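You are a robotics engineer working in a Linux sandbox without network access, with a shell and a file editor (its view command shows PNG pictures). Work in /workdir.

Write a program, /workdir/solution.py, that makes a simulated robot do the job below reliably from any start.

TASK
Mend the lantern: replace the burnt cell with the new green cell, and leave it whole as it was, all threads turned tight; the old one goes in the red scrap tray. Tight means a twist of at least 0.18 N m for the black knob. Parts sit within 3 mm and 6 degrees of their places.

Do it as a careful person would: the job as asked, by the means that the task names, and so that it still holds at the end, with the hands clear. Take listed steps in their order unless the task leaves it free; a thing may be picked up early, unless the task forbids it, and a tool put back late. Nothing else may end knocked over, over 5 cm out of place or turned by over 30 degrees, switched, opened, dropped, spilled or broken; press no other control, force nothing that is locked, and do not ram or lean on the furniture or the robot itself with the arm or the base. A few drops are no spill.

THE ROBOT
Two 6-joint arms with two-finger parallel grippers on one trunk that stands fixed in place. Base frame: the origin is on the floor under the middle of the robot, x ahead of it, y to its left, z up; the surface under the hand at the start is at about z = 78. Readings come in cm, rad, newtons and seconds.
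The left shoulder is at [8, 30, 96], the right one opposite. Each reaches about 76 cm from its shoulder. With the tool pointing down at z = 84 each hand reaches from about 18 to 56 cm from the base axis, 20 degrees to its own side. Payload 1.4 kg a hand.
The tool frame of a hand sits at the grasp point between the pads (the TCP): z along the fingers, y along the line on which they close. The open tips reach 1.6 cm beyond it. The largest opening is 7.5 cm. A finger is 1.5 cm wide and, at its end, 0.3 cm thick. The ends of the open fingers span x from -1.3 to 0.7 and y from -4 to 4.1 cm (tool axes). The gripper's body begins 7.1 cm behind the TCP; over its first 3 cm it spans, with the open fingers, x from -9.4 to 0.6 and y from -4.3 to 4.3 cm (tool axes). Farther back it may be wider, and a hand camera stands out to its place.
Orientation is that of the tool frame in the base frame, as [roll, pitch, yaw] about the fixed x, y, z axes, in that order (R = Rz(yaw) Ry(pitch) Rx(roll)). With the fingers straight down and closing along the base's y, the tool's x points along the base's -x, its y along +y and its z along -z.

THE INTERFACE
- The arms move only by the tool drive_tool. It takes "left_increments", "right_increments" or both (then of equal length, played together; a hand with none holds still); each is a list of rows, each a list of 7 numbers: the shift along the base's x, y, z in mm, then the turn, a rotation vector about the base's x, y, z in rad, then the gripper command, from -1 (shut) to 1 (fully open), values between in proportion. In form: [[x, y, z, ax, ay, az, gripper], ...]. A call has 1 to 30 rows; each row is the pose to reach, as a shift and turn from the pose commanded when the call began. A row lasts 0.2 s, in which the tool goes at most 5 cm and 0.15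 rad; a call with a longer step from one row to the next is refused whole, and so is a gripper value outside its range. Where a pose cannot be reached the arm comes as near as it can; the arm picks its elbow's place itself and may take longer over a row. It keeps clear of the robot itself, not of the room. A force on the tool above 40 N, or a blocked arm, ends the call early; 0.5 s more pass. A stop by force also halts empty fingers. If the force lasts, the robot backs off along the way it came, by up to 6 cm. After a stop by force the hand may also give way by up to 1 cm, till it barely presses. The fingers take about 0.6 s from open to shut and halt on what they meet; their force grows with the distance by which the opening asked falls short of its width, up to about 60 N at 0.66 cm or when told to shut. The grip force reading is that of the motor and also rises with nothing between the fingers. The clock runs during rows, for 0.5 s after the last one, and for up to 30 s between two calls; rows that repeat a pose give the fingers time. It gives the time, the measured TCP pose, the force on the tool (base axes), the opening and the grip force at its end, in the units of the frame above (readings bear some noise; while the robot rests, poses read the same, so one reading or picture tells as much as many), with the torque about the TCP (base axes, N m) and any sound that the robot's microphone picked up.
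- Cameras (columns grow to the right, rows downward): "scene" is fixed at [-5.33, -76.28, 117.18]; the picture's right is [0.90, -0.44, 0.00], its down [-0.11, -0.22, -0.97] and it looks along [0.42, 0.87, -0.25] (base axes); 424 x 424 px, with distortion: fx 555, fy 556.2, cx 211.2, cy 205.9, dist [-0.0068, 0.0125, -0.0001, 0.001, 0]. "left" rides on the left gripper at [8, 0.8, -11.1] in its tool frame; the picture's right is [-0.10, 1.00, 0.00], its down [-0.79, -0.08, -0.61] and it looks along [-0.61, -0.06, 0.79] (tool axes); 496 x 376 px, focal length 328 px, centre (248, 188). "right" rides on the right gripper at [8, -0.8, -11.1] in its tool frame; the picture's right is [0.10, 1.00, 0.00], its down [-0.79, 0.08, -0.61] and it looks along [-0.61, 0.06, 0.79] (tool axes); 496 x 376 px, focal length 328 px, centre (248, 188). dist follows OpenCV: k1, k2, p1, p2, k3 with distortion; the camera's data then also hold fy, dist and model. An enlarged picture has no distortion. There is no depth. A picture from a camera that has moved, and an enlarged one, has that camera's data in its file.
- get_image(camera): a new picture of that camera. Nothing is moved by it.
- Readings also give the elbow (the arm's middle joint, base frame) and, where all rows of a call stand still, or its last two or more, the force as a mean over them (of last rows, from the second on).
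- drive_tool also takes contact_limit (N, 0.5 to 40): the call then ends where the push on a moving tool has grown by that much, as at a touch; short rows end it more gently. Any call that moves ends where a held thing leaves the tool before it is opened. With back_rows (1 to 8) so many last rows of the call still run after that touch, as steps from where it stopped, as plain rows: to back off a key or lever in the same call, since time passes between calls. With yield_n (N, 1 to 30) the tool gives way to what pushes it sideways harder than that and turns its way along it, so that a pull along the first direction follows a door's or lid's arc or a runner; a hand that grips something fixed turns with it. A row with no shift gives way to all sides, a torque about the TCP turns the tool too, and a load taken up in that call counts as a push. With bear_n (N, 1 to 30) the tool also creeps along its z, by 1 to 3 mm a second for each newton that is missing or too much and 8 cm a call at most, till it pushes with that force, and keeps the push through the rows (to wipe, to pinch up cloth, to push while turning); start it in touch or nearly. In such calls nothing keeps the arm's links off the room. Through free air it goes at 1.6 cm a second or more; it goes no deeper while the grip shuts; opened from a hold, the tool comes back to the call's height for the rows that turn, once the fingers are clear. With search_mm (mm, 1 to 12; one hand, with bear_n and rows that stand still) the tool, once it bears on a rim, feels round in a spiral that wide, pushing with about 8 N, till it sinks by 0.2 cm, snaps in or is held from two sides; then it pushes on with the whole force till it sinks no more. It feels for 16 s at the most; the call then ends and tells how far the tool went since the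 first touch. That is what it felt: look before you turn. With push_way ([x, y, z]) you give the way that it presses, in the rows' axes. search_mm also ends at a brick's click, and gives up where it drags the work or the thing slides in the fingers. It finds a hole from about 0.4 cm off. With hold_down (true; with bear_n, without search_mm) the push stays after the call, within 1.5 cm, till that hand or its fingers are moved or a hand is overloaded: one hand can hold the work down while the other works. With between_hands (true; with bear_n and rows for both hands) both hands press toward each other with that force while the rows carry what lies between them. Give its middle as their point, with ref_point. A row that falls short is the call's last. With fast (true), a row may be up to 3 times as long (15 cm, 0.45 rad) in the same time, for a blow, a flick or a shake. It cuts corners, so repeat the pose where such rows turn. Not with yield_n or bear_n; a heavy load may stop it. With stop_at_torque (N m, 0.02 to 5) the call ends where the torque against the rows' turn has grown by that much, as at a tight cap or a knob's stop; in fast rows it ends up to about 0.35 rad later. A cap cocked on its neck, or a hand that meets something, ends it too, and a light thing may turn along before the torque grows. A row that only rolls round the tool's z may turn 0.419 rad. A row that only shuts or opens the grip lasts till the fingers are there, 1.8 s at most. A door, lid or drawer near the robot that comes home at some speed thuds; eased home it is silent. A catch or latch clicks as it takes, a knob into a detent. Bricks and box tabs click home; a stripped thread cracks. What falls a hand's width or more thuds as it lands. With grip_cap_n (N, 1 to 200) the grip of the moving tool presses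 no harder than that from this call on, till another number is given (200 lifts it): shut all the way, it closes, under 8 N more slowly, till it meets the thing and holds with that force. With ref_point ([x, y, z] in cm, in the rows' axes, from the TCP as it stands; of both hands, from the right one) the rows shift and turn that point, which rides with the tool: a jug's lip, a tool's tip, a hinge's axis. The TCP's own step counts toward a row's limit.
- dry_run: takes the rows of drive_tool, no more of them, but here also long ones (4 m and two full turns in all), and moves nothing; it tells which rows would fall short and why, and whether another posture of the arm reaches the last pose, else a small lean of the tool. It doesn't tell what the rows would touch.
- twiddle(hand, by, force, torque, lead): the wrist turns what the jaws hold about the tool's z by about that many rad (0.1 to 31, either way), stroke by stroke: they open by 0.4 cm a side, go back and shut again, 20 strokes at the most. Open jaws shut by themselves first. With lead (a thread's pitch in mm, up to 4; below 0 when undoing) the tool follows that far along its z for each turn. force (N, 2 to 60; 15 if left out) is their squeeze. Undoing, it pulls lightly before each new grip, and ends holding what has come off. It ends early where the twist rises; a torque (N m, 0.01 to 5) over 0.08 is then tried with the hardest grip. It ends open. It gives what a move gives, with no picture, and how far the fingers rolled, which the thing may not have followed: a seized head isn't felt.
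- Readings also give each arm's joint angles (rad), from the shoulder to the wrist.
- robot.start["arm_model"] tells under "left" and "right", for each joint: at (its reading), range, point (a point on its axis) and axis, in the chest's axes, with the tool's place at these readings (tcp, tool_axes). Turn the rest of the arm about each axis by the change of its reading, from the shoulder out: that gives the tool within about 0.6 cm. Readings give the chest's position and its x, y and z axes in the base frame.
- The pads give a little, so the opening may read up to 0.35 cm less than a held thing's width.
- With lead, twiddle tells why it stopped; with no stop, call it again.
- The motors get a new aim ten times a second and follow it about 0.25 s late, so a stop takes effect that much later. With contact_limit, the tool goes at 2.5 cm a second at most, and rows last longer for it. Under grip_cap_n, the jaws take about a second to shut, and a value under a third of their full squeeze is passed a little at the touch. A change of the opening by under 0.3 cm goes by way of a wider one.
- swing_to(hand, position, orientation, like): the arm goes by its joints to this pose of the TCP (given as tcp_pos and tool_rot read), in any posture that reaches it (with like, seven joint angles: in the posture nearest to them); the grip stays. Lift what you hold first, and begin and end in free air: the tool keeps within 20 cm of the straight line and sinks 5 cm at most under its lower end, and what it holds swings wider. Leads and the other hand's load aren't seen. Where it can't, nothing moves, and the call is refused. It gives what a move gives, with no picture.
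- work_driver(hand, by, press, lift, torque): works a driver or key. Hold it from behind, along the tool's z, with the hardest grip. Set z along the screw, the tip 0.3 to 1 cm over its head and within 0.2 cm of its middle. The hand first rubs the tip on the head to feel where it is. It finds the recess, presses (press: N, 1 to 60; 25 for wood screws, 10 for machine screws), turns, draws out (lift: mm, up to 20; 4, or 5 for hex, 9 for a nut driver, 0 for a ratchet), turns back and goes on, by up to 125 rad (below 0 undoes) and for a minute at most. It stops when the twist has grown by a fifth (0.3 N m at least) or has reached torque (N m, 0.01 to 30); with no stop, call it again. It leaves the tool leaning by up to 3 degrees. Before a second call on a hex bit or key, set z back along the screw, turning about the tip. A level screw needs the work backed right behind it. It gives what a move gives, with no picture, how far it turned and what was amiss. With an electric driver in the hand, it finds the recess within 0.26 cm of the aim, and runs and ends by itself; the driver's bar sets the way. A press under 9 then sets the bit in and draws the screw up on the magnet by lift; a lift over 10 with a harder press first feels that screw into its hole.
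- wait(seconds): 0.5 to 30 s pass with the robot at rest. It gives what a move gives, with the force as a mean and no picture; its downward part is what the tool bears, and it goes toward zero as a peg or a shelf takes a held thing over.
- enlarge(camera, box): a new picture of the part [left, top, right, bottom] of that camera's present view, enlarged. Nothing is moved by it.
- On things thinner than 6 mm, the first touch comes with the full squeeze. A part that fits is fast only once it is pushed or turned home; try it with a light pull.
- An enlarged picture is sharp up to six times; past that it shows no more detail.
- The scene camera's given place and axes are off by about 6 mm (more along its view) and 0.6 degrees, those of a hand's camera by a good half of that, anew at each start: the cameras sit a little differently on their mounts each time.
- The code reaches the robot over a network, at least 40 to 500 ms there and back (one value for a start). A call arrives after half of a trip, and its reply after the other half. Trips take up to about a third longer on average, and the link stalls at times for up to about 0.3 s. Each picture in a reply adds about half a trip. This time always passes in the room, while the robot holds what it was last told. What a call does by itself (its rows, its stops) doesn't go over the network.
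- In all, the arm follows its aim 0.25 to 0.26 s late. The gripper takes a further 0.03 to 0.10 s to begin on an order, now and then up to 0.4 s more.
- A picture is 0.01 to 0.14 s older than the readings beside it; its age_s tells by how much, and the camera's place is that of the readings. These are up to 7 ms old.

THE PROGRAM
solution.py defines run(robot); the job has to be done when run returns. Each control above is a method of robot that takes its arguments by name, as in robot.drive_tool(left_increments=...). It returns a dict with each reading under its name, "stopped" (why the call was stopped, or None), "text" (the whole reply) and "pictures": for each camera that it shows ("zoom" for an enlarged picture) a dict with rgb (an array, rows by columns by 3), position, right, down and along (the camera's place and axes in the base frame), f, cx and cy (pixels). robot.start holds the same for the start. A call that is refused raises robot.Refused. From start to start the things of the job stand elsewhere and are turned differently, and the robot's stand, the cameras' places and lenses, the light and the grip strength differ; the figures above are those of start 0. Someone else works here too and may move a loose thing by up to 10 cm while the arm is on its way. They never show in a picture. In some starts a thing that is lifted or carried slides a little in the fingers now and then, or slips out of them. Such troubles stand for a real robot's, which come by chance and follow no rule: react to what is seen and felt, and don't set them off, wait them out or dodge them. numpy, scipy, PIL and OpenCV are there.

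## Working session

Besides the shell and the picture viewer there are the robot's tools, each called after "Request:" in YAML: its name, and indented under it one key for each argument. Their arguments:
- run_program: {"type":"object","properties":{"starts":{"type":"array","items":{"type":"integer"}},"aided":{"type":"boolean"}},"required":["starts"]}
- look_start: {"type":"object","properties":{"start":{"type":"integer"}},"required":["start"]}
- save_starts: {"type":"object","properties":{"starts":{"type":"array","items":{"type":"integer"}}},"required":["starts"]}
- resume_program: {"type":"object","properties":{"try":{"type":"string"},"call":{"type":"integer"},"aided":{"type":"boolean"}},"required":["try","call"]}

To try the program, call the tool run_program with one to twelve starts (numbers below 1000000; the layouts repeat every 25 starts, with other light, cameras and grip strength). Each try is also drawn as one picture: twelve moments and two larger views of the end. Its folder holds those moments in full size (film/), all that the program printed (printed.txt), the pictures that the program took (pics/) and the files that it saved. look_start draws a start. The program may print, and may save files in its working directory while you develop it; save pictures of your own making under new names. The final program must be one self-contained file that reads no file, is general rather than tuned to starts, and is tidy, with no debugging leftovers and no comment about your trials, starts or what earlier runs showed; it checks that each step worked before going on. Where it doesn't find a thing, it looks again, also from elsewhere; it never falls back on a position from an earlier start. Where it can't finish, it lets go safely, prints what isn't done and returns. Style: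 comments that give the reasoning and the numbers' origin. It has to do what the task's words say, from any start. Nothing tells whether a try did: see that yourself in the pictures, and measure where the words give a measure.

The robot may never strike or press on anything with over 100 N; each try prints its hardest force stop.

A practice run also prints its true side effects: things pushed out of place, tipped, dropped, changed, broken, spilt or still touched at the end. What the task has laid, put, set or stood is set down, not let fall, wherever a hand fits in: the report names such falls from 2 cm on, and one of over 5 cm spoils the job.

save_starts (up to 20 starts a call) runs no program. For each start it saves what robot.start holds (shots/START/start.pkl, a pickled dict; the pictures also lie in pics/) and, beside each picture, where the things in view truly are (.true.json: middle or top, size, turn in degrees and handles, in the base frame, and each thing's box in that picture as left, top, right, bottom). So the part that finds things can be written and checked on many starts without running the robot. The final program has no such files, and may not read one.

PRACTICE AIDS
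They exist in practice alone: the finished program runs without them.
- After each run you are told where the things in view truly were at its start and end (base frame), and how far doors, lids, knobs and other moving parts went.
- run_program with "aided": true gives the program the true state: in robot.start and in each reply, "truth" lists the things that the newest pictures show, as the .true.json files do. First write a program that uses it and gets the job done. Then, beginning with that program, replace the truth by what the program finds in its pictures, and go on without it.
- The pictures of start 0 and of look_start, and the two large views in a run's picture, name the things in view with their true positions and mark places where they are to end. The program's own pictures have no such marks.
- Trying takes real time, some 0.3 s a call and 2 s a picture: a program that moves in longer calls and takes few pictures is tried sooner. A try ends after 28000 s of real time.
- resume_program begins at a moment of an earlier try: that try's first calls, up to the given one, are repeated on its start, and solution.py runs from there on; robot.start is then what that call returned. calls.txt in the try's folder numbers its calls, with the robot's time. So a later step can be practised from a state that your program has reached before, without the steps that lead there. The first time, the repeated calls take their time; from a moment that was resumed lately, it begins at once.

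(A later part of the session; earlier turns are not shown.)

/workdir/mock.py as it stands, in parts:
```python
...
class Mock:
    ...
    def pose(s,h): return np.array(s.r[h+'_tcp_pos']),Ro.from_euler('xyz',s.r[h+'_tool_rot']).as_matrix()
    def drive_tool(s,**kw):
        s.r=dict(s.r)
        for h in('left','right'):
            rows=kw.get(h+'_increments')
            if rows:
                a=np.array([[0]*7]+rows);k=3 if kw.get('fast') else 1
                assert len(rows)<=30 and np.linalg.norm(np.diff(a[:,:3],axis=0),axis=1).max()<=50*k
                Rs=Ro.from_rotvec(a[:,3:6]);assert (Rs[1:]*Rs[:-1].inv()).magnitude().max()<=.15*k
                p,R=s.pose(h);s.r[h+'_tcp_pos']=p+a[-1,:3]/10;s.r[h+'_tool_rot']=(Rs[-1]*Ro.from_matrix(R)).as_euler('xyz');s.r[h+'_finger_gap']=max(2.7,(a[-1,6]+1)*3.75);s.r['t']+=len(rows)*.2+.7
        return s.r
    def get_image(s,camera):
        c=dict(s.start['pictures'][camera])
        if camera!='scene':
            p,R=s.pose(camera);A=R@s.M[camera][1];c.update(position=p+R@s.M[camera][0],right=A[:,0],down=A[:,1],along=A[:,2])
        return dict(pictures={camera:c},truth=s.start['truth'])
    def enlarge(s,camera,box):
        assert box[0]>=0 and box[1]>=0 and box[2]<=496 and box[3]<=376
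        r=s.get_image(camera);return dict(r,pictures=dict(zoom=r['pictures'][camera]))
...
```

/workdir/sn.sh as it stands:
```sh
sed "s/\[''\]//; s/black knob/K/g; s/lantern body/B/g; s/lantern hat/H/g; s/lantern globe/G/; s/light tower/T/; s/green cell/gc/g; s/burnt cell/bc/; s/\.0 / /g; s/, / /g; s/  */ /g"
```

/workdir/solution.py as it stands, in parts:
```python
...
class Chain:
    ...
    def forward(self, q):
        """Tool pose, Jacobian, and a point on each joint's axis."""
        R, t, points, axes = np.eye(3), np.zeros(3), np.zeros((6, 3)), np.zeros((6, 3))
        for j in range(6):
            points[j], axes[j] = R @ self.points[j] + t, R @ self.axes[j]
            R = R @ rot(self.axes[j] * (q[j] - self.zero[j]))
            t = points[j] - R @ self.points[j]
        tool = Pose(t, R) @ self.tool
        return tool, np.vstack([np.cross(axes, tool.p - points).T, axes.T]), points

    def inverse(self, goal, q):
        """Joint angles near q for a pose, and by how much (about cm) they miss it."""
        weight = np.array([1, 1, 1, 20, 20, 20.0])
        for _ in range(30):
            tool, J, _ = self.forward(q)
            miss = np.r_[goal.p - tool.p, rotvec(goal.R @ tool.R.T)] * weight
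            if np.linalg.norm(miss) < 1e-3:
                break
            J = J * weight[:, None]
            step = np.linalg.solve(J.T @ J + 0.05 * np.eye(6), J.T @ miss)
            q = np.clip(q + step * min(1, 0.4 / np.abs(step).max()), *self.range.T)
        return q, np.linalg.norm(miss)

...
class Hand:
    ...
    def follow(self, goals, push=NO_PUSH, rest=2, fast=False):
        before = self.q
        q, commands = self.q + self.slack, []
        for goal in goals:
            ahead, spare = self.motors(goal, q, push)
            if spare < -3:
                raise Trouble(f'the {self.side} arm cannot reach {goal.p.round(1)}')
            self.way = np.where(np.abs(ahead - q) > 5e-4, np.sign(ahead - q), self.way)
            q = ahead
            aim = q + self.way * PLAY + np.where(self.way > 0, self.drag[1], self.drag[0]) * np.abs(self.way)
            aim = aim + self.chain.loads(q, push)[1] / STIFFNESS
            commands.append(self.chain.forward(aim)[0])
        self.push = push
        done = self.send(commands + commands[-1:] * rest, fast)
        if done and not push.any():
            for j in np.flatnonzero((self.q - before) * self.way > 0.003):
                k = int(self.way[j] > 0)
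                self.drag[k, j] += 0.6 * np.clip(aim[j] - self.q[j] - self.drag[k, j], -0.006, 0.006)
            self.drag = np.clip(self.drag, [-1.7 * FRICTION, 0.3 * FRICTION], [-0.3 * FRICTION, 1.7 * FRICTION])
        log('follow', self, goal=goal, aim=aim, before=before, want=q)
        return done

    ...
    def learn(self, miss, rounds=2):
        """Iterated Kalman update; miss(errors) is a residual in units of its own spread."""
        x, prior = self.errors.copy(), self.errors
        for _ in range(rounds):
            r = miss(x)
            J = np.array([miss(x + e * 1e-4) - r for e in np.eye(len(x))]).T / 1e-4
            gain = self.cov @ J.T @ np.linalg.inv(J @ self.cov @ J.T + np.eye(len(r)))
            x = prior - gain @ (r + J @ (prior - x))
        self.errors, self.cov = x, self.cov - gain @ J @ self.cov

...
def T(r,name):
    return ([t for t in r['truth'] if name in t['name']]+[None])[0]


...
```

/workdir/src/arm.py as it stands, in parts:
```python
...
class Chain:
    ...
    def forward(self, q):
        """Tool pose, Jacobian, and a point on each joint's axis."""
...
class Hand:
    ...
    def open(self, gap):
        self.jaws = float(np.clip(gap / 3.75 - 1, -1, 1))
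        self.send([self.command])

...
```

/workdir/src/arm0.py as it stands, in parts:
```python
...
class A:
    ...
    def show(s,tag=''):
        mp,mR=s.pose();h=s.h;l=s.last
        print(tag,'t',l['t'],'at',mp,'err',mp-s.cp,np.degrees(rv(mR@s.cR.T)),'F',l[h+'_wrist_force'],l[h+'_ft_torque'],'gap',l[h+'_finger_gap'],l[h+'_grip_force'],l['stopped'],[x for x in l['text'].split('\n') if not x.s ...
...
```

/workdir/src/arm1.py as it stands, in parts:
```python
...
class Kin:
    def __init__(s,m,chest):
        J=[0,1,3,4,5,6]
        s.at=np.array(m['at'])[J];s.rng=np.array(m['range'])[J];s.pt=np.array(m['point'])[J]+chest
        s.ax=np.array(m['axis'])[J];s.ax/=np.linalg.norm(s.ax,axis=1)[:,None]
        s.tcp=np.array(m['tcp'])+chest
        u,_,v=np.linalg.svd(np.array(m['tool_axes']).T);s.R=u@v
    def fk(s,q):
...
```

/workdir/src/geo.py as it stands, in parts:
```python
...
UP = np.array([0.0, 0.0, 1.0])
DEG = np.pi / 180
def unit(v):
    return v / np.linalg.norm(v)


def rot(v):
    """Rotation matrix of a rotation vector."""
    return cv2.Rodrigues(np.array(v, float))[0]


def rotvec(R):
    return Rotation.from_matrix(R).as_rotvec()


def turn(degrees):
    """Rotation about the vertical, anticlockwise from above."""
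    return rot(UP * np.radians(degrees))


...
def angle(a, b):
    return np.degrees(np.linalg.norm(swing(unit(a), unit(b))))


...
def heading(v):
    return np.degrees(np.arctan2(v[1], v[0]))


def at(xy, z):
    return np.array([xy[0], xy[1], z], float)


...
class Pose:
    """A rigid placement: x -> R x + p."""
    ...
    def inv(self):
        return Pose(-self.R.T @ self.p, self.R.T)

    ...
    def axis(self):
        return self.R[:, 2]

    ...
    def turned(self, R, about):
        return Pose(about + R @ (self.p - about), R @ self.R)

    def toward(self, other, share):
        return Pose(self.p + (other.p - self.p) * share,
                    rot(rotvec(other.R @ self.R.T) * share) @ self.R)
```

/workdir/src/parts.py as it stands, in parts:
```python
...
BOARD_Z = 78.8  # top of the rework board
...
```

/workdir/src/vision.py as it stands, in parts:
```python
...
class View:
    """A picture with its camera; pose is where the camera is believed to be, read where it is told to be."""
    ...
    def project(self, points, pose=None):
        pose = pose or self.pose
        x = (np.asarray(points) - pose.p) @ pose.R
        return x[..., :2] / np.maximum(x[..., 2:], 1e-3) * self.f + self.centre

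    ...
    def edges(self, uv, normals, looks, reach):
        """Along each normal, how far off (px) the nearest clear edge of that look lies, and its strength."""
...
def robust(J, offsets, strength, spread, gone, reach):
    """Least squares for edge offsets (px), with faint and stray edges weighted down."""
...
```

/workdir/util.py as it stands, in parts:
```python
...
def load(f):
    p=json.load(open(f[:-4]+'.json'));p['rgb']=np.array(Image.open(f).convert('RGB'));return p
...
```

View /workdir/m.png

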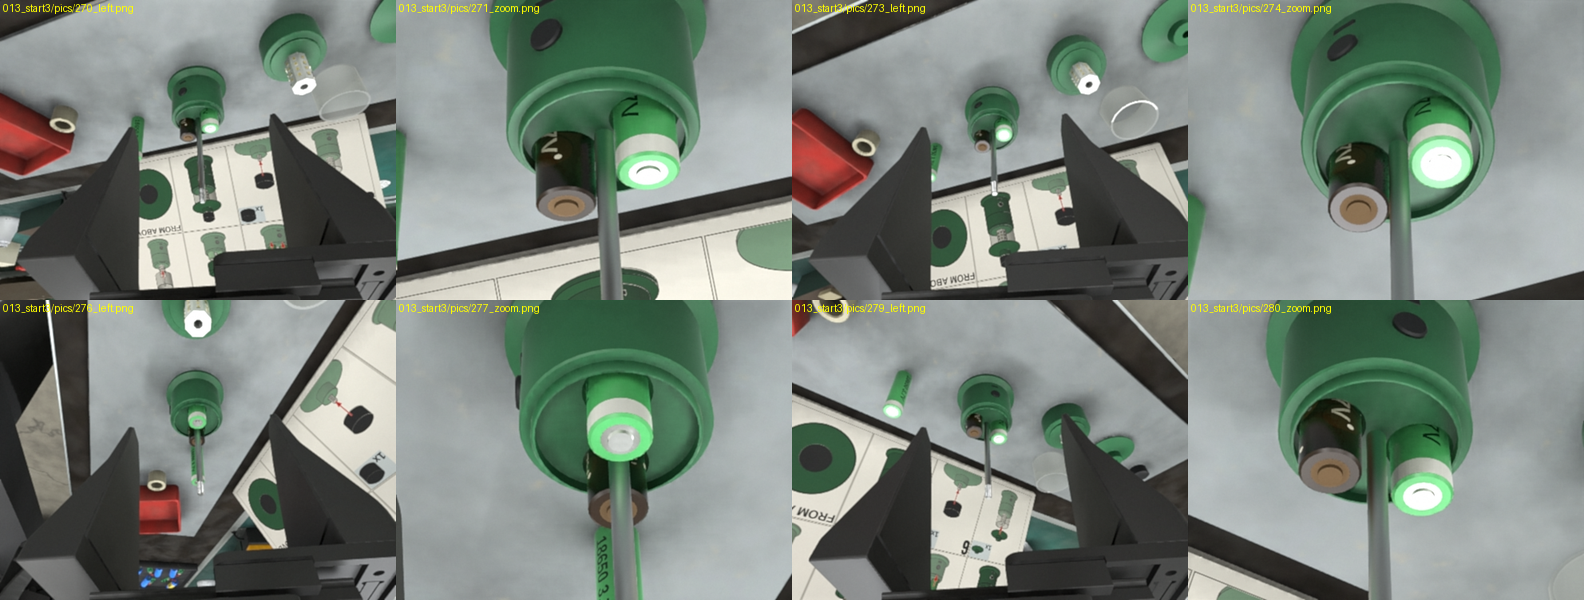

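View /workdir/m1.png

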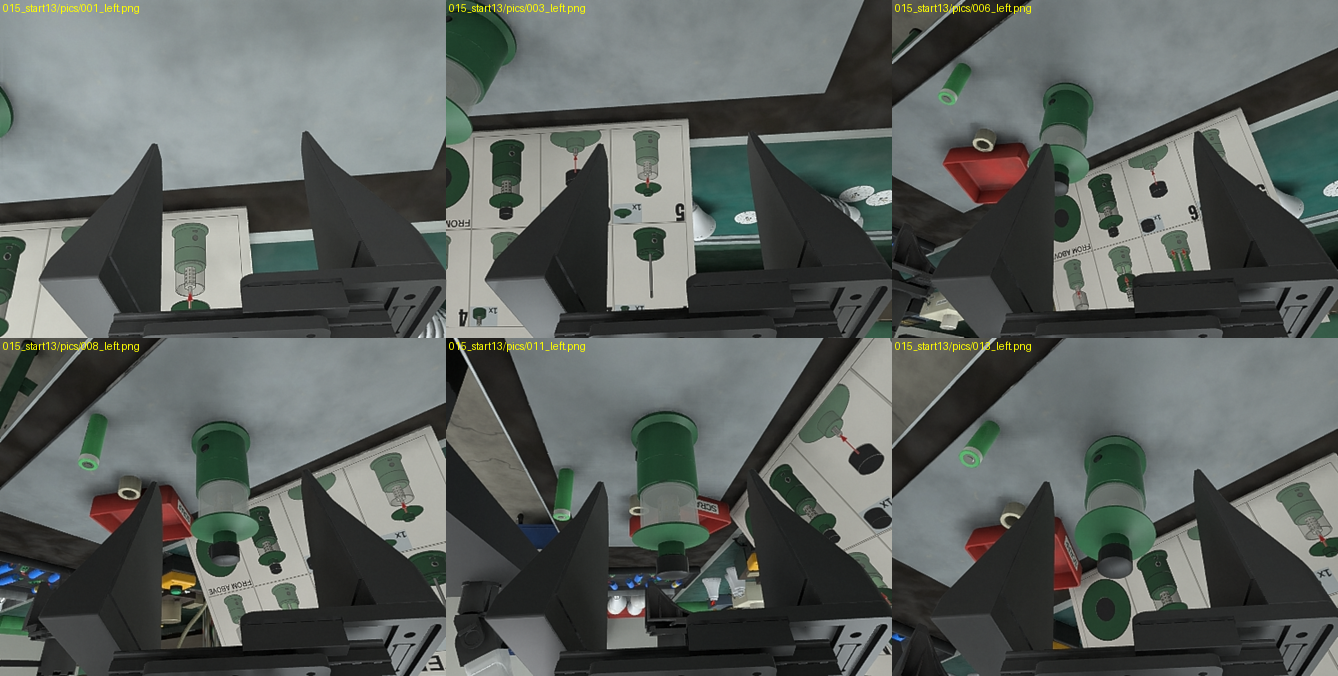

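```bash
cd /workdir; cat src/ex2.py; tail -n 32 runs/014_start0/notes.txt | cut -c1-260 | sh sn.sh; python3 - <<'E'
import sys,pickle;sys.path.insert(0,'src')
from arm import *
np.set_printoptions(precision=2,suppress=True)
s=pickle.load(open('shots/0/start.pkl','rb'));h=Hand(None,'left',s)
t,J,p=h.chain.forward(h.q);print(t.inv()(p),h.shoulder,h.chain.range, h.bracket.p)
print(s.keys())
E
```

```text
def run(robot):
    h=Hand(robot,'left',robot.start);h.go(h.aimed(h.tool().p+[-4,0,12],0,15));h.go(h.aimed(np.array([42,16,103.]),0,25))
    rec=[]
    def sq(tag,*qs,**kw):
        h.send([h.chain.forward(q)[0] for q in qs],**kw);rec.append((tag,qs[-1].copy(),h.q.copy(),h.reply['t'],np.array(h.reply['left_joint angles']),np.array(h.reply['left_tcp_pos'])))
    q0=h.q.copy();d=np.array([1,1,-1,1,1,1.])
    sq('back',q0-d*.02,q0-d*.04,q0-d*.04);a=q0+d*.012
    sq('up',*[q0-d*.04+(a-q0+d*.04)*k/8 for k in range(1,9)],a)
    for i in range(14): a=a+d*.001;sq('+',a)
    for i in range(26): a=a-d*.002;sq('-',a)
    for n in(2,2,4,4,8,8,16,16):
        b=q0-d*.03;a=q0+d*.014
        sq('b',b,b);sq('n%d'%n,*[b+(a-b)*k/n for k in range(1,n+1)],a)
    for st in(.003,.003,.003,.005,.005,.005):
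        a=a+d*st;sq('st',a)
    for i in range(3): sq('rest',a,a,a,a,a)
    pickle.dump(rec,open('rec.pkl','wb'))
 mv t 2.4 at [ 35.49 29.89 100.02] err [ 0.03 -0.05 0.09] [-0.3 -0. 0.4] e [ -7. -19. -16. 11. -11. 8.] F [0.53 -0.72 -2.29] [0.04 -0.04 -0.03] gap 7.49 
 mv t 5 at [ 42.14 16.05 102.96] err [ 0.14 0.05 -0.04] [ 0.3 -0.3 0. ] e [ 8. 17. -18. -9. 8. -12.] F [-4.51 2.58 -3.54] [-0.03 0.06 0.03] gap 7.49 
[[ 33.74  -0.51  -3.67]
 [ 31.72  -0.47  -7.75]
 [ 19.76  -0.18 -31.29]
 [ -4.4    0.05 -24.02]
 [ -8.35   0.04 -16.63]
 [ -4.4    0.   -13.09]] [ 6.   29.99 91.93] [[-2.58  3.02]
 [-1.54  2.06]
 [ 0.03  3.05]
 [-1.54  1.54]
 [ 0.03  3.11]
 [-2.06  2.06]] [  8.1    0.74 -11.12]
dict_keys(['stopped', 'text', 't', 'left_tcp_pos', 'left_tool_rot', 'left_wrist_force', 'left_ft_torque', 'left_finger_gap', 'left_grip_force', 'left_joint angles', 'left_elbow', 'right_tcp_pos', 'right_tool_rot', 'right_wrist_force', 'right_ft_torque', 'right_finger_gap', 'right_grip_force', 'right_joint angles', 'right_elbow', 'chest position', 'chest axes', 'pictures', 'arm_model'])
```

```bash
cd /workdir; tail -n 14 runs/015_start0/solution.py | cut -c1-250; tail -n 22 runs/015_start13/notes.txt | cut -c1-260 | sh sn.sh; python3 - <<'E'
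import sys,pickle;sys.path.insert(0,'src')
from arm import *
np.set_printoptions(precision=2,suppress=True)
s=pickle.load(open('shots/0/start.pkl','rb'));h=Hand(None,'left',s)
t,J,p=h.chain.forward(h.q);print(J[3:].T@t.R)
E
```

```text
    if L[1]==25: return limits(robot)
    j=Job(robot);t=time.time();j.begin();j.checkpoint('begun');j.undo();j.checkpoint('free');j.strip(L[1]==20);print(time.time()-t)


def run(robot):
    j=Job(robot);j.begin();h=j.h;L=T(robot.start,'lantern body')['centre'];P={15:14,20:34,10:24}[int(L[1])]
    S=BODY+SLEEVE+GLOBE+HAT+KNOB(0)
    h.go(j.G(0,4));j.see(S,20);h.go(j.G(0),1.5);j.see(S,20);h.settle(j.G(0),tries=2);h.shut(60)
    push=-UP*P;h.follow([j.G(0)],push)
    def step(y):
        h.follow([j.G(y)],push,rest=1);r=h.reply;h.look();k,b=T(h.shot,'knob'),T(h.shot,'hat')
        note('Y',y,round(heading(h.tool().R[:,1])-heading(j.G(0).R[:,1]),1),'Tz',r['left_ft_torque'][2],'Fz',r['left_wrist_force'][2],'K',k and k['yaw'],'H',b and (b['yaw'],b['centre'][:2],b['tilt']),r['stopped'] or '',[x for x in r['text'].split('\n
    for y in list(range(0,12,2))+[15,20,30,40,30,20,15,10]+list(range(7,-21,-2))+[-25,-30,-35,-40,-30,-28]: step(y)
    h.follow([j.G(-28)]);h.open(6);h.go(j.G(-28,6))
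 mv t 73.4 at [37.75 9.85 93.85] err [ 0.03 -0.06 -0.09] [-0.1 0.1 1.5] e [ 9. 86. 63. 63. -22. -37.] F [-0.4 1.1 16.5] [-0.12 -0.03 0.33] gap 2.66 
Y -13 -11.5 Tz 0.33 Fz 16.5 K -102 H (-93.0 [38.4 10.0] 0) 
 mv t 75 at [37.76 9.86 93.86] err [ 0.04 -0.06 -0.09] [-0.1 0. 1.9] e [ 9. 87. 62. 64. -24. -43.] F [-1.3 1.4 17.9] [-0.07 -0.01 0.34] gap 2.66 
Y -15 -13.1 Tz 0.34 Fz 17.9 K -103 H (-93.0 [38.4 10.0] 0) 
 mv t 76.6 at [37.77 9.9 93.86] err [ 0.04 -0.02 -0.09] [-0.2 0.1 2. ] e [ -6. 87. 61. 64. -21. -43.] F [-0.6 -1.5 18.0] [0.14 -0.18 0.37] gap 2.66 
Y -17 -15 Tz 0.37 Fz 18 K -105 H (-94.0 [38.5 10.0] 0) 
 mv t 78.2 at [37.78 9.91 93.86] err [ 0.04 -0.02 -0.09] [-0.2 0.1 1.9] e [ 10. 88. 58. 65. -21. -42.] F [-0.5 1.2 17.7] [0.0 -0.06 0.37] gap 2.66 
Y -19 -17.1 Tz 0.37 Fz 17.7 K -107 H (-95.0 [38.4 10.0] 0) 
 mv t 79.8 at [37.83 9.95 93.74] err [ 0.05 -0. -0.21] [0.3 0.5 2.5] e [ 9. 113. 70. 55. -27. -53.] F [-1.9 2.3 22.4] [-0.1 -0.16 0.44] gap 2.66 
Y -25 -22.5 Tz 0.44 Fz 22.4 K -112 H (-95.0 [38.4 10.0] 0) 
 mv t 81.4 at [37.71 10.06 93.64] err [-0.09 0.09 -0.3 ] [0.3 0.3 2.5] e [ 8. 88. 86. 64. -29. -53.] F [2.1 -0.6 22.5] [-0.07 -0.03 0.53] gap 2.66 
Y -30 -27.5 Tz 0.53 Fz 22.5 K -116 H (-96.0 [38.4 10.0] 0) 
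 mv t 83 at [37.89 9.96 93.75] err [ 0.06 -0.02 -0.19] [-0.2 0.4 3.1] e [ -4. 119. 60. 62. -21. -62.] F [-3.0 -0.1 23.1] [0.01 -0.21 0.53] gap 2.66 
Y -35 -31.9 Tz 0.53 Fz 23.1 K -120 H (-97.0 [38.4 10.0] 0) 
 mv t 84.7 at [37.92 9.97 93.73] err [ 0.07 -0.02 -0.22] [-0.1 0.5 3.2] e [ 12. 117. 62. 59. -23. -65.] F [-2.4 1.0 22.7] [-0.07 -0.17 0.54] gap 2.66 
Y -40 -36.8 Tz 0.54 Fz 22.7 K -124 H (-98.0 [38.4 10.0] 0) 
 mv t 86.5 at [37.82 10.06 93.56] err [ 0.02 0.09 -0.38] [-0.1 -0.4 -3.1] e [10. 93. 75. 42. 20. 67.] F [3.0 0.2 22.3] [-0.16 0.13 -0.47] gap 2.66 
Y -30 -33.1 Tz -0.47 Fz 22.3 K -123 H (-98.0 [38.4 10.0] 0) 
 mv t 88.1 at [37.95 9.95 93.67] err [ 0.16 -0.01 -0.28] [ 0.5 0.2 -2.8] e [ 7. 108. 74. 46. 15. 60.] F [-2.1 3.0 21.8] [-0.25 -0.11 -0.49] gap 2.66 
Y -28 -30.8 Tz -0.49 Fz 21.8 K -122 H (-97.0 [38.4 10.0] 0) 
 mv t 90.1 at [37.59 10.28 93.51] err [-0.2 0.31 -0.44] [0.5 0.4 0. ] e [ -6. -16. -3. -8. 8. 13.] F [4.43 -3.03 1.3] [0.04 0.08 -0.04] gap 2.66 
 mv t 93.5 at [37.64 9.99 99.84] err [-0.15 0.02 -0.1 ] [-0. 0.1 0. ] e [ 7. 22. -29. 17. -12. 10.] F [-4.58 3.68 -3.04] [0.05 -0.11 0.01] gap 5.96 
[[ 0.01 -0.01  1.  ]
 [ 0.01  1.    0.01]
 [ 0.01  1.    0.01]
 [ 0.01  1.    0.01]
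 [-1.    0.01  0.  ]
 [ 0.   -0.   -1.  ]]
```

```bash
cd /workdir; cat > src/arm.py <<'E'
from parts import *

# ------------------------------------------------------------------------------------------------
# The arm. Its readings come from the motors and put the tool some degrees off, so the true pose is
# reckoned from the joints and from a set of errors that is learnt by looking at the lantern.
# Its joints stick, so each is aimed past its goal by as much as it has been found to trail.
# ------------------------------------------------------------------------------------------------

REAL_JOINTS = [0, 1, 3, 4, 5, 6]  # the third of the seven that are listed never moves
# The errors: joint offsets (rad); flex of the big and the wrist joints (rad per N m); height (cm)
# and tilt of the stand; the camera's mount (cm, rad); and, learnt with them, the lantern's x and y.
OFFSET, FLEX, STAND, MOUNT, SPOT = slice(0, 6), slice(6, 8), slice(8, 11), slice(11, 17), slice(17, 19)
# Means and spreads as measured on this type of arm. The first joint's offset only turns the whole
# scene, so it is held at nothing.
ERROR_MEAN = np.r_[np.zeros(6), 0.05 * DEG, 1.4 * DEG, 0.5, 0.3 * DEG, 1.2 * DEG, np.zeros(8)]
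ERROR_SPREAD = np.r_[np.array([0.01, 1.5, 1.5, 5, 3, 4, 0.1, 0.6]) * DEG,
                     1.5, DEG, DEG, 0.25, 0.25, 0.35, [0.4 * DEG] * 3, 50, 50]
PLAY = np.array([0.22, 0.05, 0.05, 0.1, 0.12, 0.12]) * DEG  # half the backlash, measured by reversing
STIFFNESS = np.array([80, 80, 80, 10, 10, 10.0])  # N m per rad by which a motor is short of its aim
FRICTION = np.array([8, 18, 18, 14, 14, 14]) * 1e-3  # rad by which a moving motor trails its aim
# Corners of a finger's outline as the camera sees it (tool axes, y from the pad), and the lowest
# corner of the fingertips when the tool leans back.
FINGER = np.array([[0.3, 1.1, -1.8], [0.63, 0.18, 1.6], [0.38, 0, 1.6], [-0.82, -0.02, 1.38], [-3.7, 0.08, -2.2]])
TIP = np.array([0.5, 0, 1.6])
# Balls (x, y, z, radius) that fill the gripper's body, its camera and the wrist, and one finger.
HAND_BALLS = np.array([(x, y, -9.6, 3) for x in (-2, -6.6) for y in (-3.5, 0, 3.5)]
                      + [(8.6, 0.8, -12, 3), (3.5, 0, -12, 2.5), (-4.4, 0, -13, 4), (-6, 0, -17, 5), (-4.4, 0, -24, 5)])
FINGER_BALLS = np.array([(-0.2, 0.3, 1, 0.7), (-1, 0.7, -1, 1.3), (-1.8, 1.2, -3.5, 2), (-3, 1.5, -6, 2.5)])


class Trouble(Exception):
    """A step didn't go as planned."""


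class Chain:
    """The kinematics of an arm, as its motors know them."""

    def __init__(self, model, chest):
        self.zero, self.range = (np.array(model[k])[REAL_JOINTS] for k in ("at", "range"))
        self.points = chest(np.array(model["point"])[REAL_JOINTS])
        self.axes = np.array([unit(chest.R @ a) for a in np.array(model["axis"])[REAL_JOINTS]])
        u, _, v = np.linalg.svd(np.array(model["tool_axes"]).T)
        self.tool = chest @ Pose(model["tcp"], u @ v)

    def forward(self, q):
        """Tool pose, Jacobian, and a point on each joint's axis."""
        R, t, points, axes = np.eye(3), np.zeros(3), np.zeros((6, 3)), np.zeros((6, 3))
        for j in range(6):
            points[j], axes[j] = R @ self.points[j] + t, R @ self.axes[j]
            R = R @ rot(self.axes[j] * (q[j] - self.zero[j]))
            t = points[j] - R @ self.points[j]
        tool = Pose(t, R) @ self.tool
        return tool, np.vstack([np.cross(axes, tool.p - points).T, axes.T]), points

    def inverse(self, goal, q):
        """Joint angles near q for a pose, and by how much (about cm) they miss it."""
        weight = np.array([1, 1, 1, 20, 20, 20.0])
        for _ in range(30):
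            tool, J, _ = self.forward(q)
            miss = np.r_[goal.p - tool.p, rotvec(goal.R @ tool.R.T)] * weight
            if np.linalg.norm(miss) < 1e-3:
                break
            J = J * weight[:, None]
            step = np.linalg.solve(J.T @ J + 0.05 * np.eye(6), J.T @ miss)
            q = np.clip(q + step * min(1, 0.4 / np.abs(step).max()), *self.range.T)
        return q, np.linalg.norm(miss)

    def loads(self, q, press):
        """Joint torques (N m) from the links' weight, and those it takes to press down with the tool."""
        tool, J, p = self.forward(q)
        centres = np.array([p[0], (p[1] + p[2]) / 2, (p[2] + p[3]) / 2, (p[3] + p[4]) / 2, p[5], tool([-3.5, 0, -9])])
        kg = np.array([0, 1.4, 1.0, 0.45, 0.4, 0.6])  # estimates; the learnt flex makes up for their scale
        moments = np.array([kg[j:] @ (centres[j:] - p[j]) for j in range(6)]) / 100
        return (np.cross(moments, -9.81 * UP) * J[3:].T).sum(1), -J[2] * press / 100


class Hand:
    def __init__(self, robot, side, start):
        self.robot, self.side = robot, side
        self.chain = Chain(start["arm_model"][side], Pose(start["chest position"], np.array(start["chest axes"]).T))
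        self.shoulder = self.chain.points[0]
        self.q = self.posture = np.array(start[side + "_joint angles"])[REAL_JOINTS]
        self.errors, self.cov = ERROR_MEAN.copy(), np.diag(ERROR_SPREAD ** 2)
        self.drag = np.array([-FRICTION, FRICTION])  # when moving down and up
        self.slack, self.press, self.jaws = np.zeros(6), 0.0, 1.0
        self.take(start)
        self.command = self.read
        self.wide = View(start["pictures"][side])
        self.bracket = self.read.inv() @ self.wide.read

    def take(self, reply):
        side = self.side
        self.reply, self.gap, self.twist = reply, reply[side + "_finger_gap"], reply[side + "_ft_torque"][2]
        self.read = Pose(reply[side + "_tcp_pos"], Rotation.from_euler("xyz", reply[side + "_tool_rot"]).as_matrix())
        # The joints are worked out from the read pose, so that a command made from them has no bias.
        q = self.chain.inverse(self.read, np.array(reply[side + "_joint angles"])[REAL_JOINTS])[0]
        self.slack = np.clip(self.slack + self.q - q, -PLAY, PLAY)
        self.q = q

    # Where the tool truly is

    def stand(self, errors):
        dz, *tilt = errors[STAND]
        return Pose(UP * dz).turned(rot([*tilt, 0]), self.shoulder + UP * dz)

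    def bend(self, q, press, errors):
        weight, pressing = self.chain.loads(q, press)
        return errors[OFFSET] + np.repeat(errors[FLEX], 3) * (weight - pressing)

    def tool(self, errors=None):
        errors = self.errors if errors is None else errors
        return self.stand(errors) @ self.chain.forward(self.q + self.slack + self.bend(self.q, self.press, errors))[0]

    def motors(self, goal, q, press=0.0):
        """Motor angles for a true pose, and how far (rad) they keep from the limits; below 0 it's out of reach."""
        for _ in range(2):
            bend = self.bend(q, press, self.errors)
            links, miss = self.chain.inverse(self.stand(self.errors).inv() @ goal, q + bend)
            q = links - bend
        # The wrist's pitch is kept from its last 8 degrees, where the gripper nears the forearm,
        # and the elbow from its last 25, where the stretched arm can't be steered finely.
        low, high = self.chain.range.T
        return q, np.min([q - low, high - [0, 0, 0.44, 0.14, 0, 0] - q]) - 10 * miss

    def reaches(self, *goals):
        return all(self.motors(goal, self.posture)[1] > 0.03 for goal in goals)

    def balls(self, gap):
        fingers = FINGER_BALLS + [0, gap / 2, 0, 0]
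        return np.vstack([HAND_BALLS, fingers, fingers * [1, -1, 1, 1]])

    def aimed(self, point, yaw, lean, what=TIP):
        """Tool pose that puts a point of the tool there; yaw counts from the way that leads from the shoulder."""
        R = turn(heading(point - self.shoulder) + yaw) @ rot([0, -lean * DEG, 0]) @ np.diag([-1.0, 1, -1])
        return Pose(point - R @ what, R)

    # Moving

    def send(self, commands, **options):
        """Plays motor-side poses as rows. Tells whether they ran to their end."""
        rows, last = [], self.command
        for goal in commands:
            steps = max(np.linalg.norm(goal.p - last.p) / 5, np.linalg.norm(rotvec(goal.R @ last.R.T)) / 0.15)
            n = int(steps / (2.9 if options.get("fast") else 0.97)) + 1
            rows += [last.toward(goal, (k + 1) / n) for k in range(n)]
            last = goal
        for first in range(0, len(rows), 30):
            part, origin = rows[first:first + 30], self.command
            increments = [[*map(float, (r.p - origin.p) * 10), *map(float, rotvec(r.R @ origin.R.T)), self.jaws]
                          for r in part]
            self.take(self.robot.drive_tool(**{self.side + "_increments": increments}, **options))
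            self.command = self.read if self.reply["stopped"] else part[-1]
            if self.reply["stopped"]:
                return False
        return True

    def follow(self, goals, press=0.0, rest=2, **options):
        """Takes the true tool through these poses, pressing down with so many N."""
        before = self.q
        q, way, commands = self.q + self.slack, np.zeros(6), []
        for goal in goals:
            wanted, spare = self.motors(goal, q, press)
            if spare < -3:
                raise Trouble(f"the {self.side} arm cannot reach {goal.p.round(1)}")
            # A joint is neither started nor reversed for less than the 1.5 mrad that a slip takes it;
            # one that is to stay is aimed at the middle of its dead band.
            moves = (np.abs(wanted - q) > 0.0015) | ((wanted - q) * way > 0)
            way, q = np.where(moves, np.sign(wanted - q), way), np.where(moves, wanted, q)
            aim = np.where(way == 0, before + self.drag.mean(0), q + way * PLAY + np.where(way > 0, *self.drag[::-1]))
            commands.append(self.chain.forward(aim + self.chain.loads(q, press)[1] / STIFFNESS)[0])
        free, self.press = not (press or self.press), press
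        done = self.send(commands + commands[-1:] * rest, **options)
        if not done and "stop_at_torque" not in options:
            raise Trouble(f"the arm was stopped: {self.reply['stopped']}")
        if done and free:
            for j in np.flatnonzero((self.q - before) * way > 0.003):
                k = int(way[j] > 0)
                self.drag[k, j] += 0.6 * np.clip(aim[j] - self.q[j] - self.drag[k, j], -0.006, 0.006)
            self.drag = np.clip(self.drag, [-1.7 * FRICTION, 0.3 * FRICTION], [-0.3 * FRICTION, 1.7 * FRICTION])
        return done

    def go(self, *goals, step=3.0, **options):
        """Straight from pose to pose, at so many cm a row, and slower at the end."""
        rows = line([self.tool(), *goals], step)
        if len(rows) > 2:
            rows[-1:] = [rows[-2].toward(rows[-1], share) for share in (0.6, 0.9, 1)]
        return self.follow(rows, **options)

    def settle(self, goal, within=0.12, tries=2):
        """Goes to a pose, and again if stick and slip left the tool more than so many cm off."""
        for _ in range(tries):
            here = self.tool()
            if np.linalg.norm((here.p - goal.p) * [1, 1, 0.5]) < within and angle(here.axis, goal.axis) < 1:
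                break
            self.go(goal, step=1.5)

    def relax(self):
        """Stops pushing, and stays where it is."""
        self.press = 0.0
        self.send([self.chain.forward(self.q + self.drag.mean(0))[0]])

    def open(self, gap):
        self.jaws = float(np.clip(gap / 3.75 - 1, -1, 1))
        self.send([self.command])

    def shut(self, force):
        self.jaws = -1.0
        self.send([self.command], grip_cap_n=force)

    # Looking and learning

    @staticmethod
    def mounted(errors):
        return Pose(errors[MOUNT][:3], rot(errors[MOUNT][3:]))

    @property
    def eye(self):
        """The camera's pose in the tool's frame."""
        return self.bracket @ self.mounted(self.errors)

    def camera(self, view, errors):
        # An enlarged picture has axes of its own, but the mount's error is the same.
        return self.tool(errors) @ self.bracket @ self.mounted(errors) @ (self.read @ self.bracket).inv() @ view.read

    def look(self, point=None, radius=None):
        """A picture, or an enlarged one of so many cm round a point."""
        tool, wide = self.tool(), self.wide
        if point is None:
            picture = self.robot.get_image(camera=self.side)["pictures"][self.side]
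        else:
            camera, size = tool @ self.eye, np.array([wide.w, wide.h])
            box = size * np.clip(2 * radius * wide.f[0] / np.linalg.norm(point - camera.p) / wide.h, 1 / 6, 1)
            corner = np.clip(wide.project(point, camera) - box / 2, 0, size - box)
            box = np.r_[corner, corner + box].astype(int).tolist()
            picture = self.robot.enlarge(camera=self.side, box=box)["pictures"]["zoom"]
        view = View(picture)
        view.pose = self.camera(view, self.errors)
        # The fingers and the gripper's front, drawn 1.5 mm too large, are masked out.
        finger = np.array([(0.8, -0.15, 1.8), (-1, -0.15, 1.6), (0.8, 0.4, 1.8), (0.9, -0.2, -6), (0.9, 3.2, -6),
                           (-9, -0.2, -6)]) + [0, self.gap / 2, 0]
        for shape in (finger, finger * [1, -1, 1], list(product((0.9, -9.4), (-7, 7), [-6]))):
            cv2.fillConvexPoly(view.covered, cv2.convexHull(view.project(tool(shape)).round().astype(np.int32)), 1)
        return view

    def learn(self, miss):
        """Iterated Kalman update; miss(errors) is a residual in units of its own spread."""
        x, prior = self.errors.copy(), self.errors
        for _ in range(2):
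            r = miss(x)
            J = np.array([miss(x + e * 1e-4) - r for e in np.eye(len(x))]).T / 1e-4
            gain = self.cov @ J.T @ np.linalg.inv(J @ self.cov @ J.T + np.eye(len(r)))
            x = prior - gain @ (r + J @ (prior - x))
        self.errors, self.cov = x, self.cov - gain @ J @ self.cov

    def learn_mount(self, view):
        """Finds how the camera sits from where the open fingers show. Tells whether they were found."""
        points, ways = [], []
        for side in (-1, 1):
            corners = (FINGER + [0, self.gap / 2, 0]) * [1, side, 1]
            for a, b, n in zip(corners, corners[1:], (12, 3, 6, 12)):
                points.append(np.linspace(a, b, n + 2)[1:-1])
                ways.append(np.tile(unit(a - b) * side, (n, 1)))
        points, ways = np.vstack(points), np.vstack(ways)

        def pixels(mount, shift=0.0):
            return view.project(points + shift, self.bracket @ Pose(mount[:3], rot(mount[3:])))

        mount = self.errors[MOUNT].copy()
        for reach in (16, 12, 8, 5, 3, 2):
            uv = pixels(mount)
            normals = (pixels(mount, ways * 0.01) - uv)[:, ::-1] * [1, -1]
            normals /= np.linalg.norm(normals, axis=1)[:, None]
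            offsets, strength = view.edges(uv, normals, np.full(len(uv), "dark"), reach)
            J = np.array([((pixels(mount + e * 1e-4) - uv) * normals).sum(1) / 1e-4 for e in np.eye(6)]).T
            change = robust(J, offsets, strength, 2 * ERROR_SPREAD[MOUNT], mount, reach)
            mount += change
        good = (np.abs(offsets - J @ change) < 0.7) & (strength > 0.08)
        found = min(side.mean() for side in np.split(good, 2)) > 0.55
        if found:
            self.learn(lambda x: ((pixels(x[MOUNT]) - uv) * normals).sum(1)[good] - offsets[good])
        return found

    def learn_upright(self, view, pose, height):
        """Learns from the lantern, seen with this pose, which in truth stands upright on the board."""
        seen = view.pose.inv() @ pose

        def miss(errors):  # a fit is good to 1 mm at the height where most is seen, and to 0.3 degrees
            found = self.camera(view, errors) @ seen
            return np.r_[(found(UP * height) - at(errors[SPOT], BOARD_Z + height)) / 0.1, found.axis[:2] / (0.3 * DEG)]

        self.learn(miss)
        view.pose = self.camera(view, self.errors)
        return view.pose @ seen

    def doubt_spot(self, spread):
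        """The lantern may have moved by so many cm."""
        self.cov[SPOT, SPOT] += np.eye(2) * spread ** 2
E
cat >> src/geo.py <<'E'


def line(poses, step):
    """Poses along the straight lines between these, at most so many cm and 0.11 rad apart."""
    rows = []
    for a, b in zip(poses, poses[1:]):
        n = int(max(np.linalg.norm(b.p - a.p) / step, np.linalg.norm(rotvec(b.R @ a.R.T)) / 0.11)) + 1
        rows += [a.toward(b, (k + 1) / n) for k in range(n)]
    return rows
E
python3 - <<'E'
import sys,pickle,time;sys.path.insert(0,'src')
from arm import *
np.set_printoptions(precision=2,suppress=True)
for st in range(30):
    s=pickle.load(open(f'shots/{st}/start.pkl','rb'));h=Hand(None,'left',s)
    ok=h.learn_mount(View(s['pictures']['left']));print(st,ok,h.errors[11:14],np.degrees(h.errors[14:17]),end=' | ' if st%2==0 else '\n')
for z,lean in((1,15),(1,30),(6,30),(6,42),(6,48),(14,15),(14,25),(19,30),(24,30)):
    t=time.time()
    rs=[r for r in range(10,75) if h.reaches(h.aimed(h.shoulder*[1,1,0]+[r*.8,-r*.6,78.8+z],0,lean))]
    print(z,lean,rs[0],rs[-1],h.motors(h.aimed(h.shoulder*[1,1,0]+[rs[-1]*.8,-rs[-1]*.6,78.8+z],0,lean),h.posture)[0],(time.time()-t)/65)
E
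```

```text
0 True [0.42 0.1  0.11] [-0.08  0.26  0.06] | 1 True [-0.23  0.22  0.23] [-0.09 -0.2   0.27]
2 True [-0.09 -0.01  0.3 ] [-0.03 -0.15 -0.15] | 3 True [-0.27 -0.19  0.26] [ 0.08 -0.2   0.46]
4 True [ 0.31 -0.02 -0.04] [-0.01  0.11 -0.18] | 5 True [-0.01 -0.22  0.28] [ 0.12 -0.13 -0.19]
6 True [ 0.14 -0.17  0.07] [0.04 0.07 0.08] | 7 True [ 0.15 -0.12 -0.46] [ 0.02 -0.01  0.14]
8 False [0. 0. 0.] [0. 0. 0.] | 9 True [ 0.31  0.02 -0.04] [-0.01  0.08  0.08]
10 True [-0.27  0.04 -0.08] [ 0.08 -0.19  0.17] | 11 True [0.09 0.09 0.14] [-0.13 -0.02  0.11]
12 True [-0.    0.07 -0.17] [-0.05 -0.11 -0.12] | 13 True [-0.3  -0.11 -0.51] [-0.02 -0.24 -0.08]
14 True [-0.1   0.12 -0.09] [-0.16 -0.16 -0.05] | 15 True [ 0.01 -0.18  0.15] [ 0.06 -0.06 -0.03]
16 True [ 0.07  0.08 -0.02] [-0.09  0.02  0.25] | 17 True [-0.07  0.1   0.14] [-0.16 -0.06  0.19]
18 True [-0.13 -0.03 -0.01] [ 0.04 -0.18 -0.08] | 19 True [-0.19  0.24 -0.13] [-0.12 -0.2   0.08]
20 True [-0.13  0.26  0.03] [-0.08 -0.08  0.23] | 21 True [ 0.03  0.1  -0.07] [-0.09 -0.05 -0.05]
22 True [-0.03 -0.04  0.12] [ 0.05 -0.07  0.2 ] | 23 True [ 0.4  -0.2  -0.61] [0.18 0.22 0.11]
24 True [-0.23 -0.07  0.42] [-0.01 -0.16  0.24] | 25 True [-0.17 -0.14  0.09] [ 0.05 -0.19  0.  ]
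26 True [ 0.09 -0.12  0.89] [0.06 0.01 0.03] | 27 True [-0.24 -0.36  0.8 ] [ 0.12 -0.25 -0.11]
28 True [-0.1  -0.22 -0.5 ] [ 0.07 -0.11  0.32] | 29 True [ 0.09  0.1  -0.34] [-0.1  -0.01  0.06]
1 15 22 54 [ 0.64  1.19  0.57  1.07  1.58 -0.  ] 0.004634750806368314
1 30 29 61 [ 0.64  1.23  0.55  0.78  1.58 -0.  ] 0.004280992654653696
6 30 26 60 [ 0.65  1.13  0.54  0.89  1.58 -0.  ] 0.0039103948152982276
6 42 33 66 [ 0.65  1.27  0.36  0.72  1.58 -0.  ] 0.0035700174478384165
6 48 36 68 [ 0.64  1.2   0.55  0.48  1.58 -0.01] 0.0037148549006535457
14 15 10 49 [0.65 0.86 0.7  1.28 1.58 0.  ] 0.0054243527925931494
14 25 10 55 [ 0.65  1.    0.46  1.2   1.58 -0.  ] 0.004660789783184345
19 30 10 55 [ 0.65  0.92  0.42  1.22  1.58 -0.  ] 0.00454401603111854
24 30 12 51 [0.65 0.72 0.58 1.27 1.58 0.  ] 0.005181470284095178
```

```bash
cd /workdir; python3 - <<'E'
import re
s=open('src/arm.py').read()
s=s.replace("""        # The wrist's pitch is kept from its last 8 degrees, where the gripper nears the forearm,
        # and the elbow from its last 25, where the stretched arm can't be steered finely.
""","""        # The wrist's pitch is kept from its last 8 degrees, where the gripper nears the forearm.
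""").replace("high - [0, 0, 0.44, 0.14, 0, 0] - q","high - [0, 0, 0, 0.14, 0, 0] - q")
open('src/arm.py','w').write(s)
E
python3 - <<'E'
import sys,pickle,time;sys.path.insert(0,'src')
from arm import *
np.set_printoptions(precision=2,suppress=True)
s=pickle.load(open(f'shots/0/start.pkl','rb'));h=Hand(None,'left',s)
for z,lean in((1,15),(1,30),(6,30),(6,42),(6,48),(14,15),(14,25),(19,30),(24,30),(26,0),(26,10)):
    P=lambda r:h.aimed(h.shoulder*[1,1,0]+[r*.8,-r*.6,78.8+z],0,lean)
    rs=[r for r in range(10,75) if h.reaches(P(r))]
    print(z,lean,rs[0],rs[-1],h.motors(P(rs[0]),h.posture)[0],h.motors(P(rs[-1]),h.posture)[0])
E
```

```text
1 15 10 54 [ 0.65 -0.7   2.95  0.6   1.58  0.  ] [ 0.64  1.19  0.57  1.07  1.58 -0.  ]
1 30 16 61 [ 0.65 -0.69  3.01  0.26  1.58 -0.  ] [ 0.64  1.23  0.55  0.78  1.58 -0.  ]
6 30 10 60 [ 0.66 -1.3   2.87  1.    1.59  0.01] [ 0.65  1.13  0.54  0.89  1.58 -0.  ]
6 42 14 66 [ 0.66 -1.42  2.96  0.82  1.59  0.01] [ 0.65  1.27  0.36  0.72  1.58 -0.  ]
6 48 16 68 [ 0.66 -1.48  3.02  0.72  1.59  0.  ] [ 0.64  1.2   0.55  0.48  1.58 -0.01]
14 15 10 49 [ 0.66 -0.82  2.45  1.21  1.58  0.01] [0.65 0.85 0.7  1.28 1.58 0.  ]
14 25 10 55 [ 0.67 -1.04  2.51  1.19  1.59  0.02] [ 0.65  1.    0.46  1.2   1.58 -0.  ]
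19 30 10 55 [ 0.69 -1.05  2.32  1.3   1.6   0.03] [ 0.65  0.92  0.43  1.22  1.58 -0.  ]
24 30 12 51 [ 0.68 -0.87  2.09  1.36  1.6   0.03] [0.65 0.72 0.58 1.27 1.58 0.  ]Traceback (most recent call last):
  File "<stdin>", line 8, in <module>
IndexError: list index out of range
```

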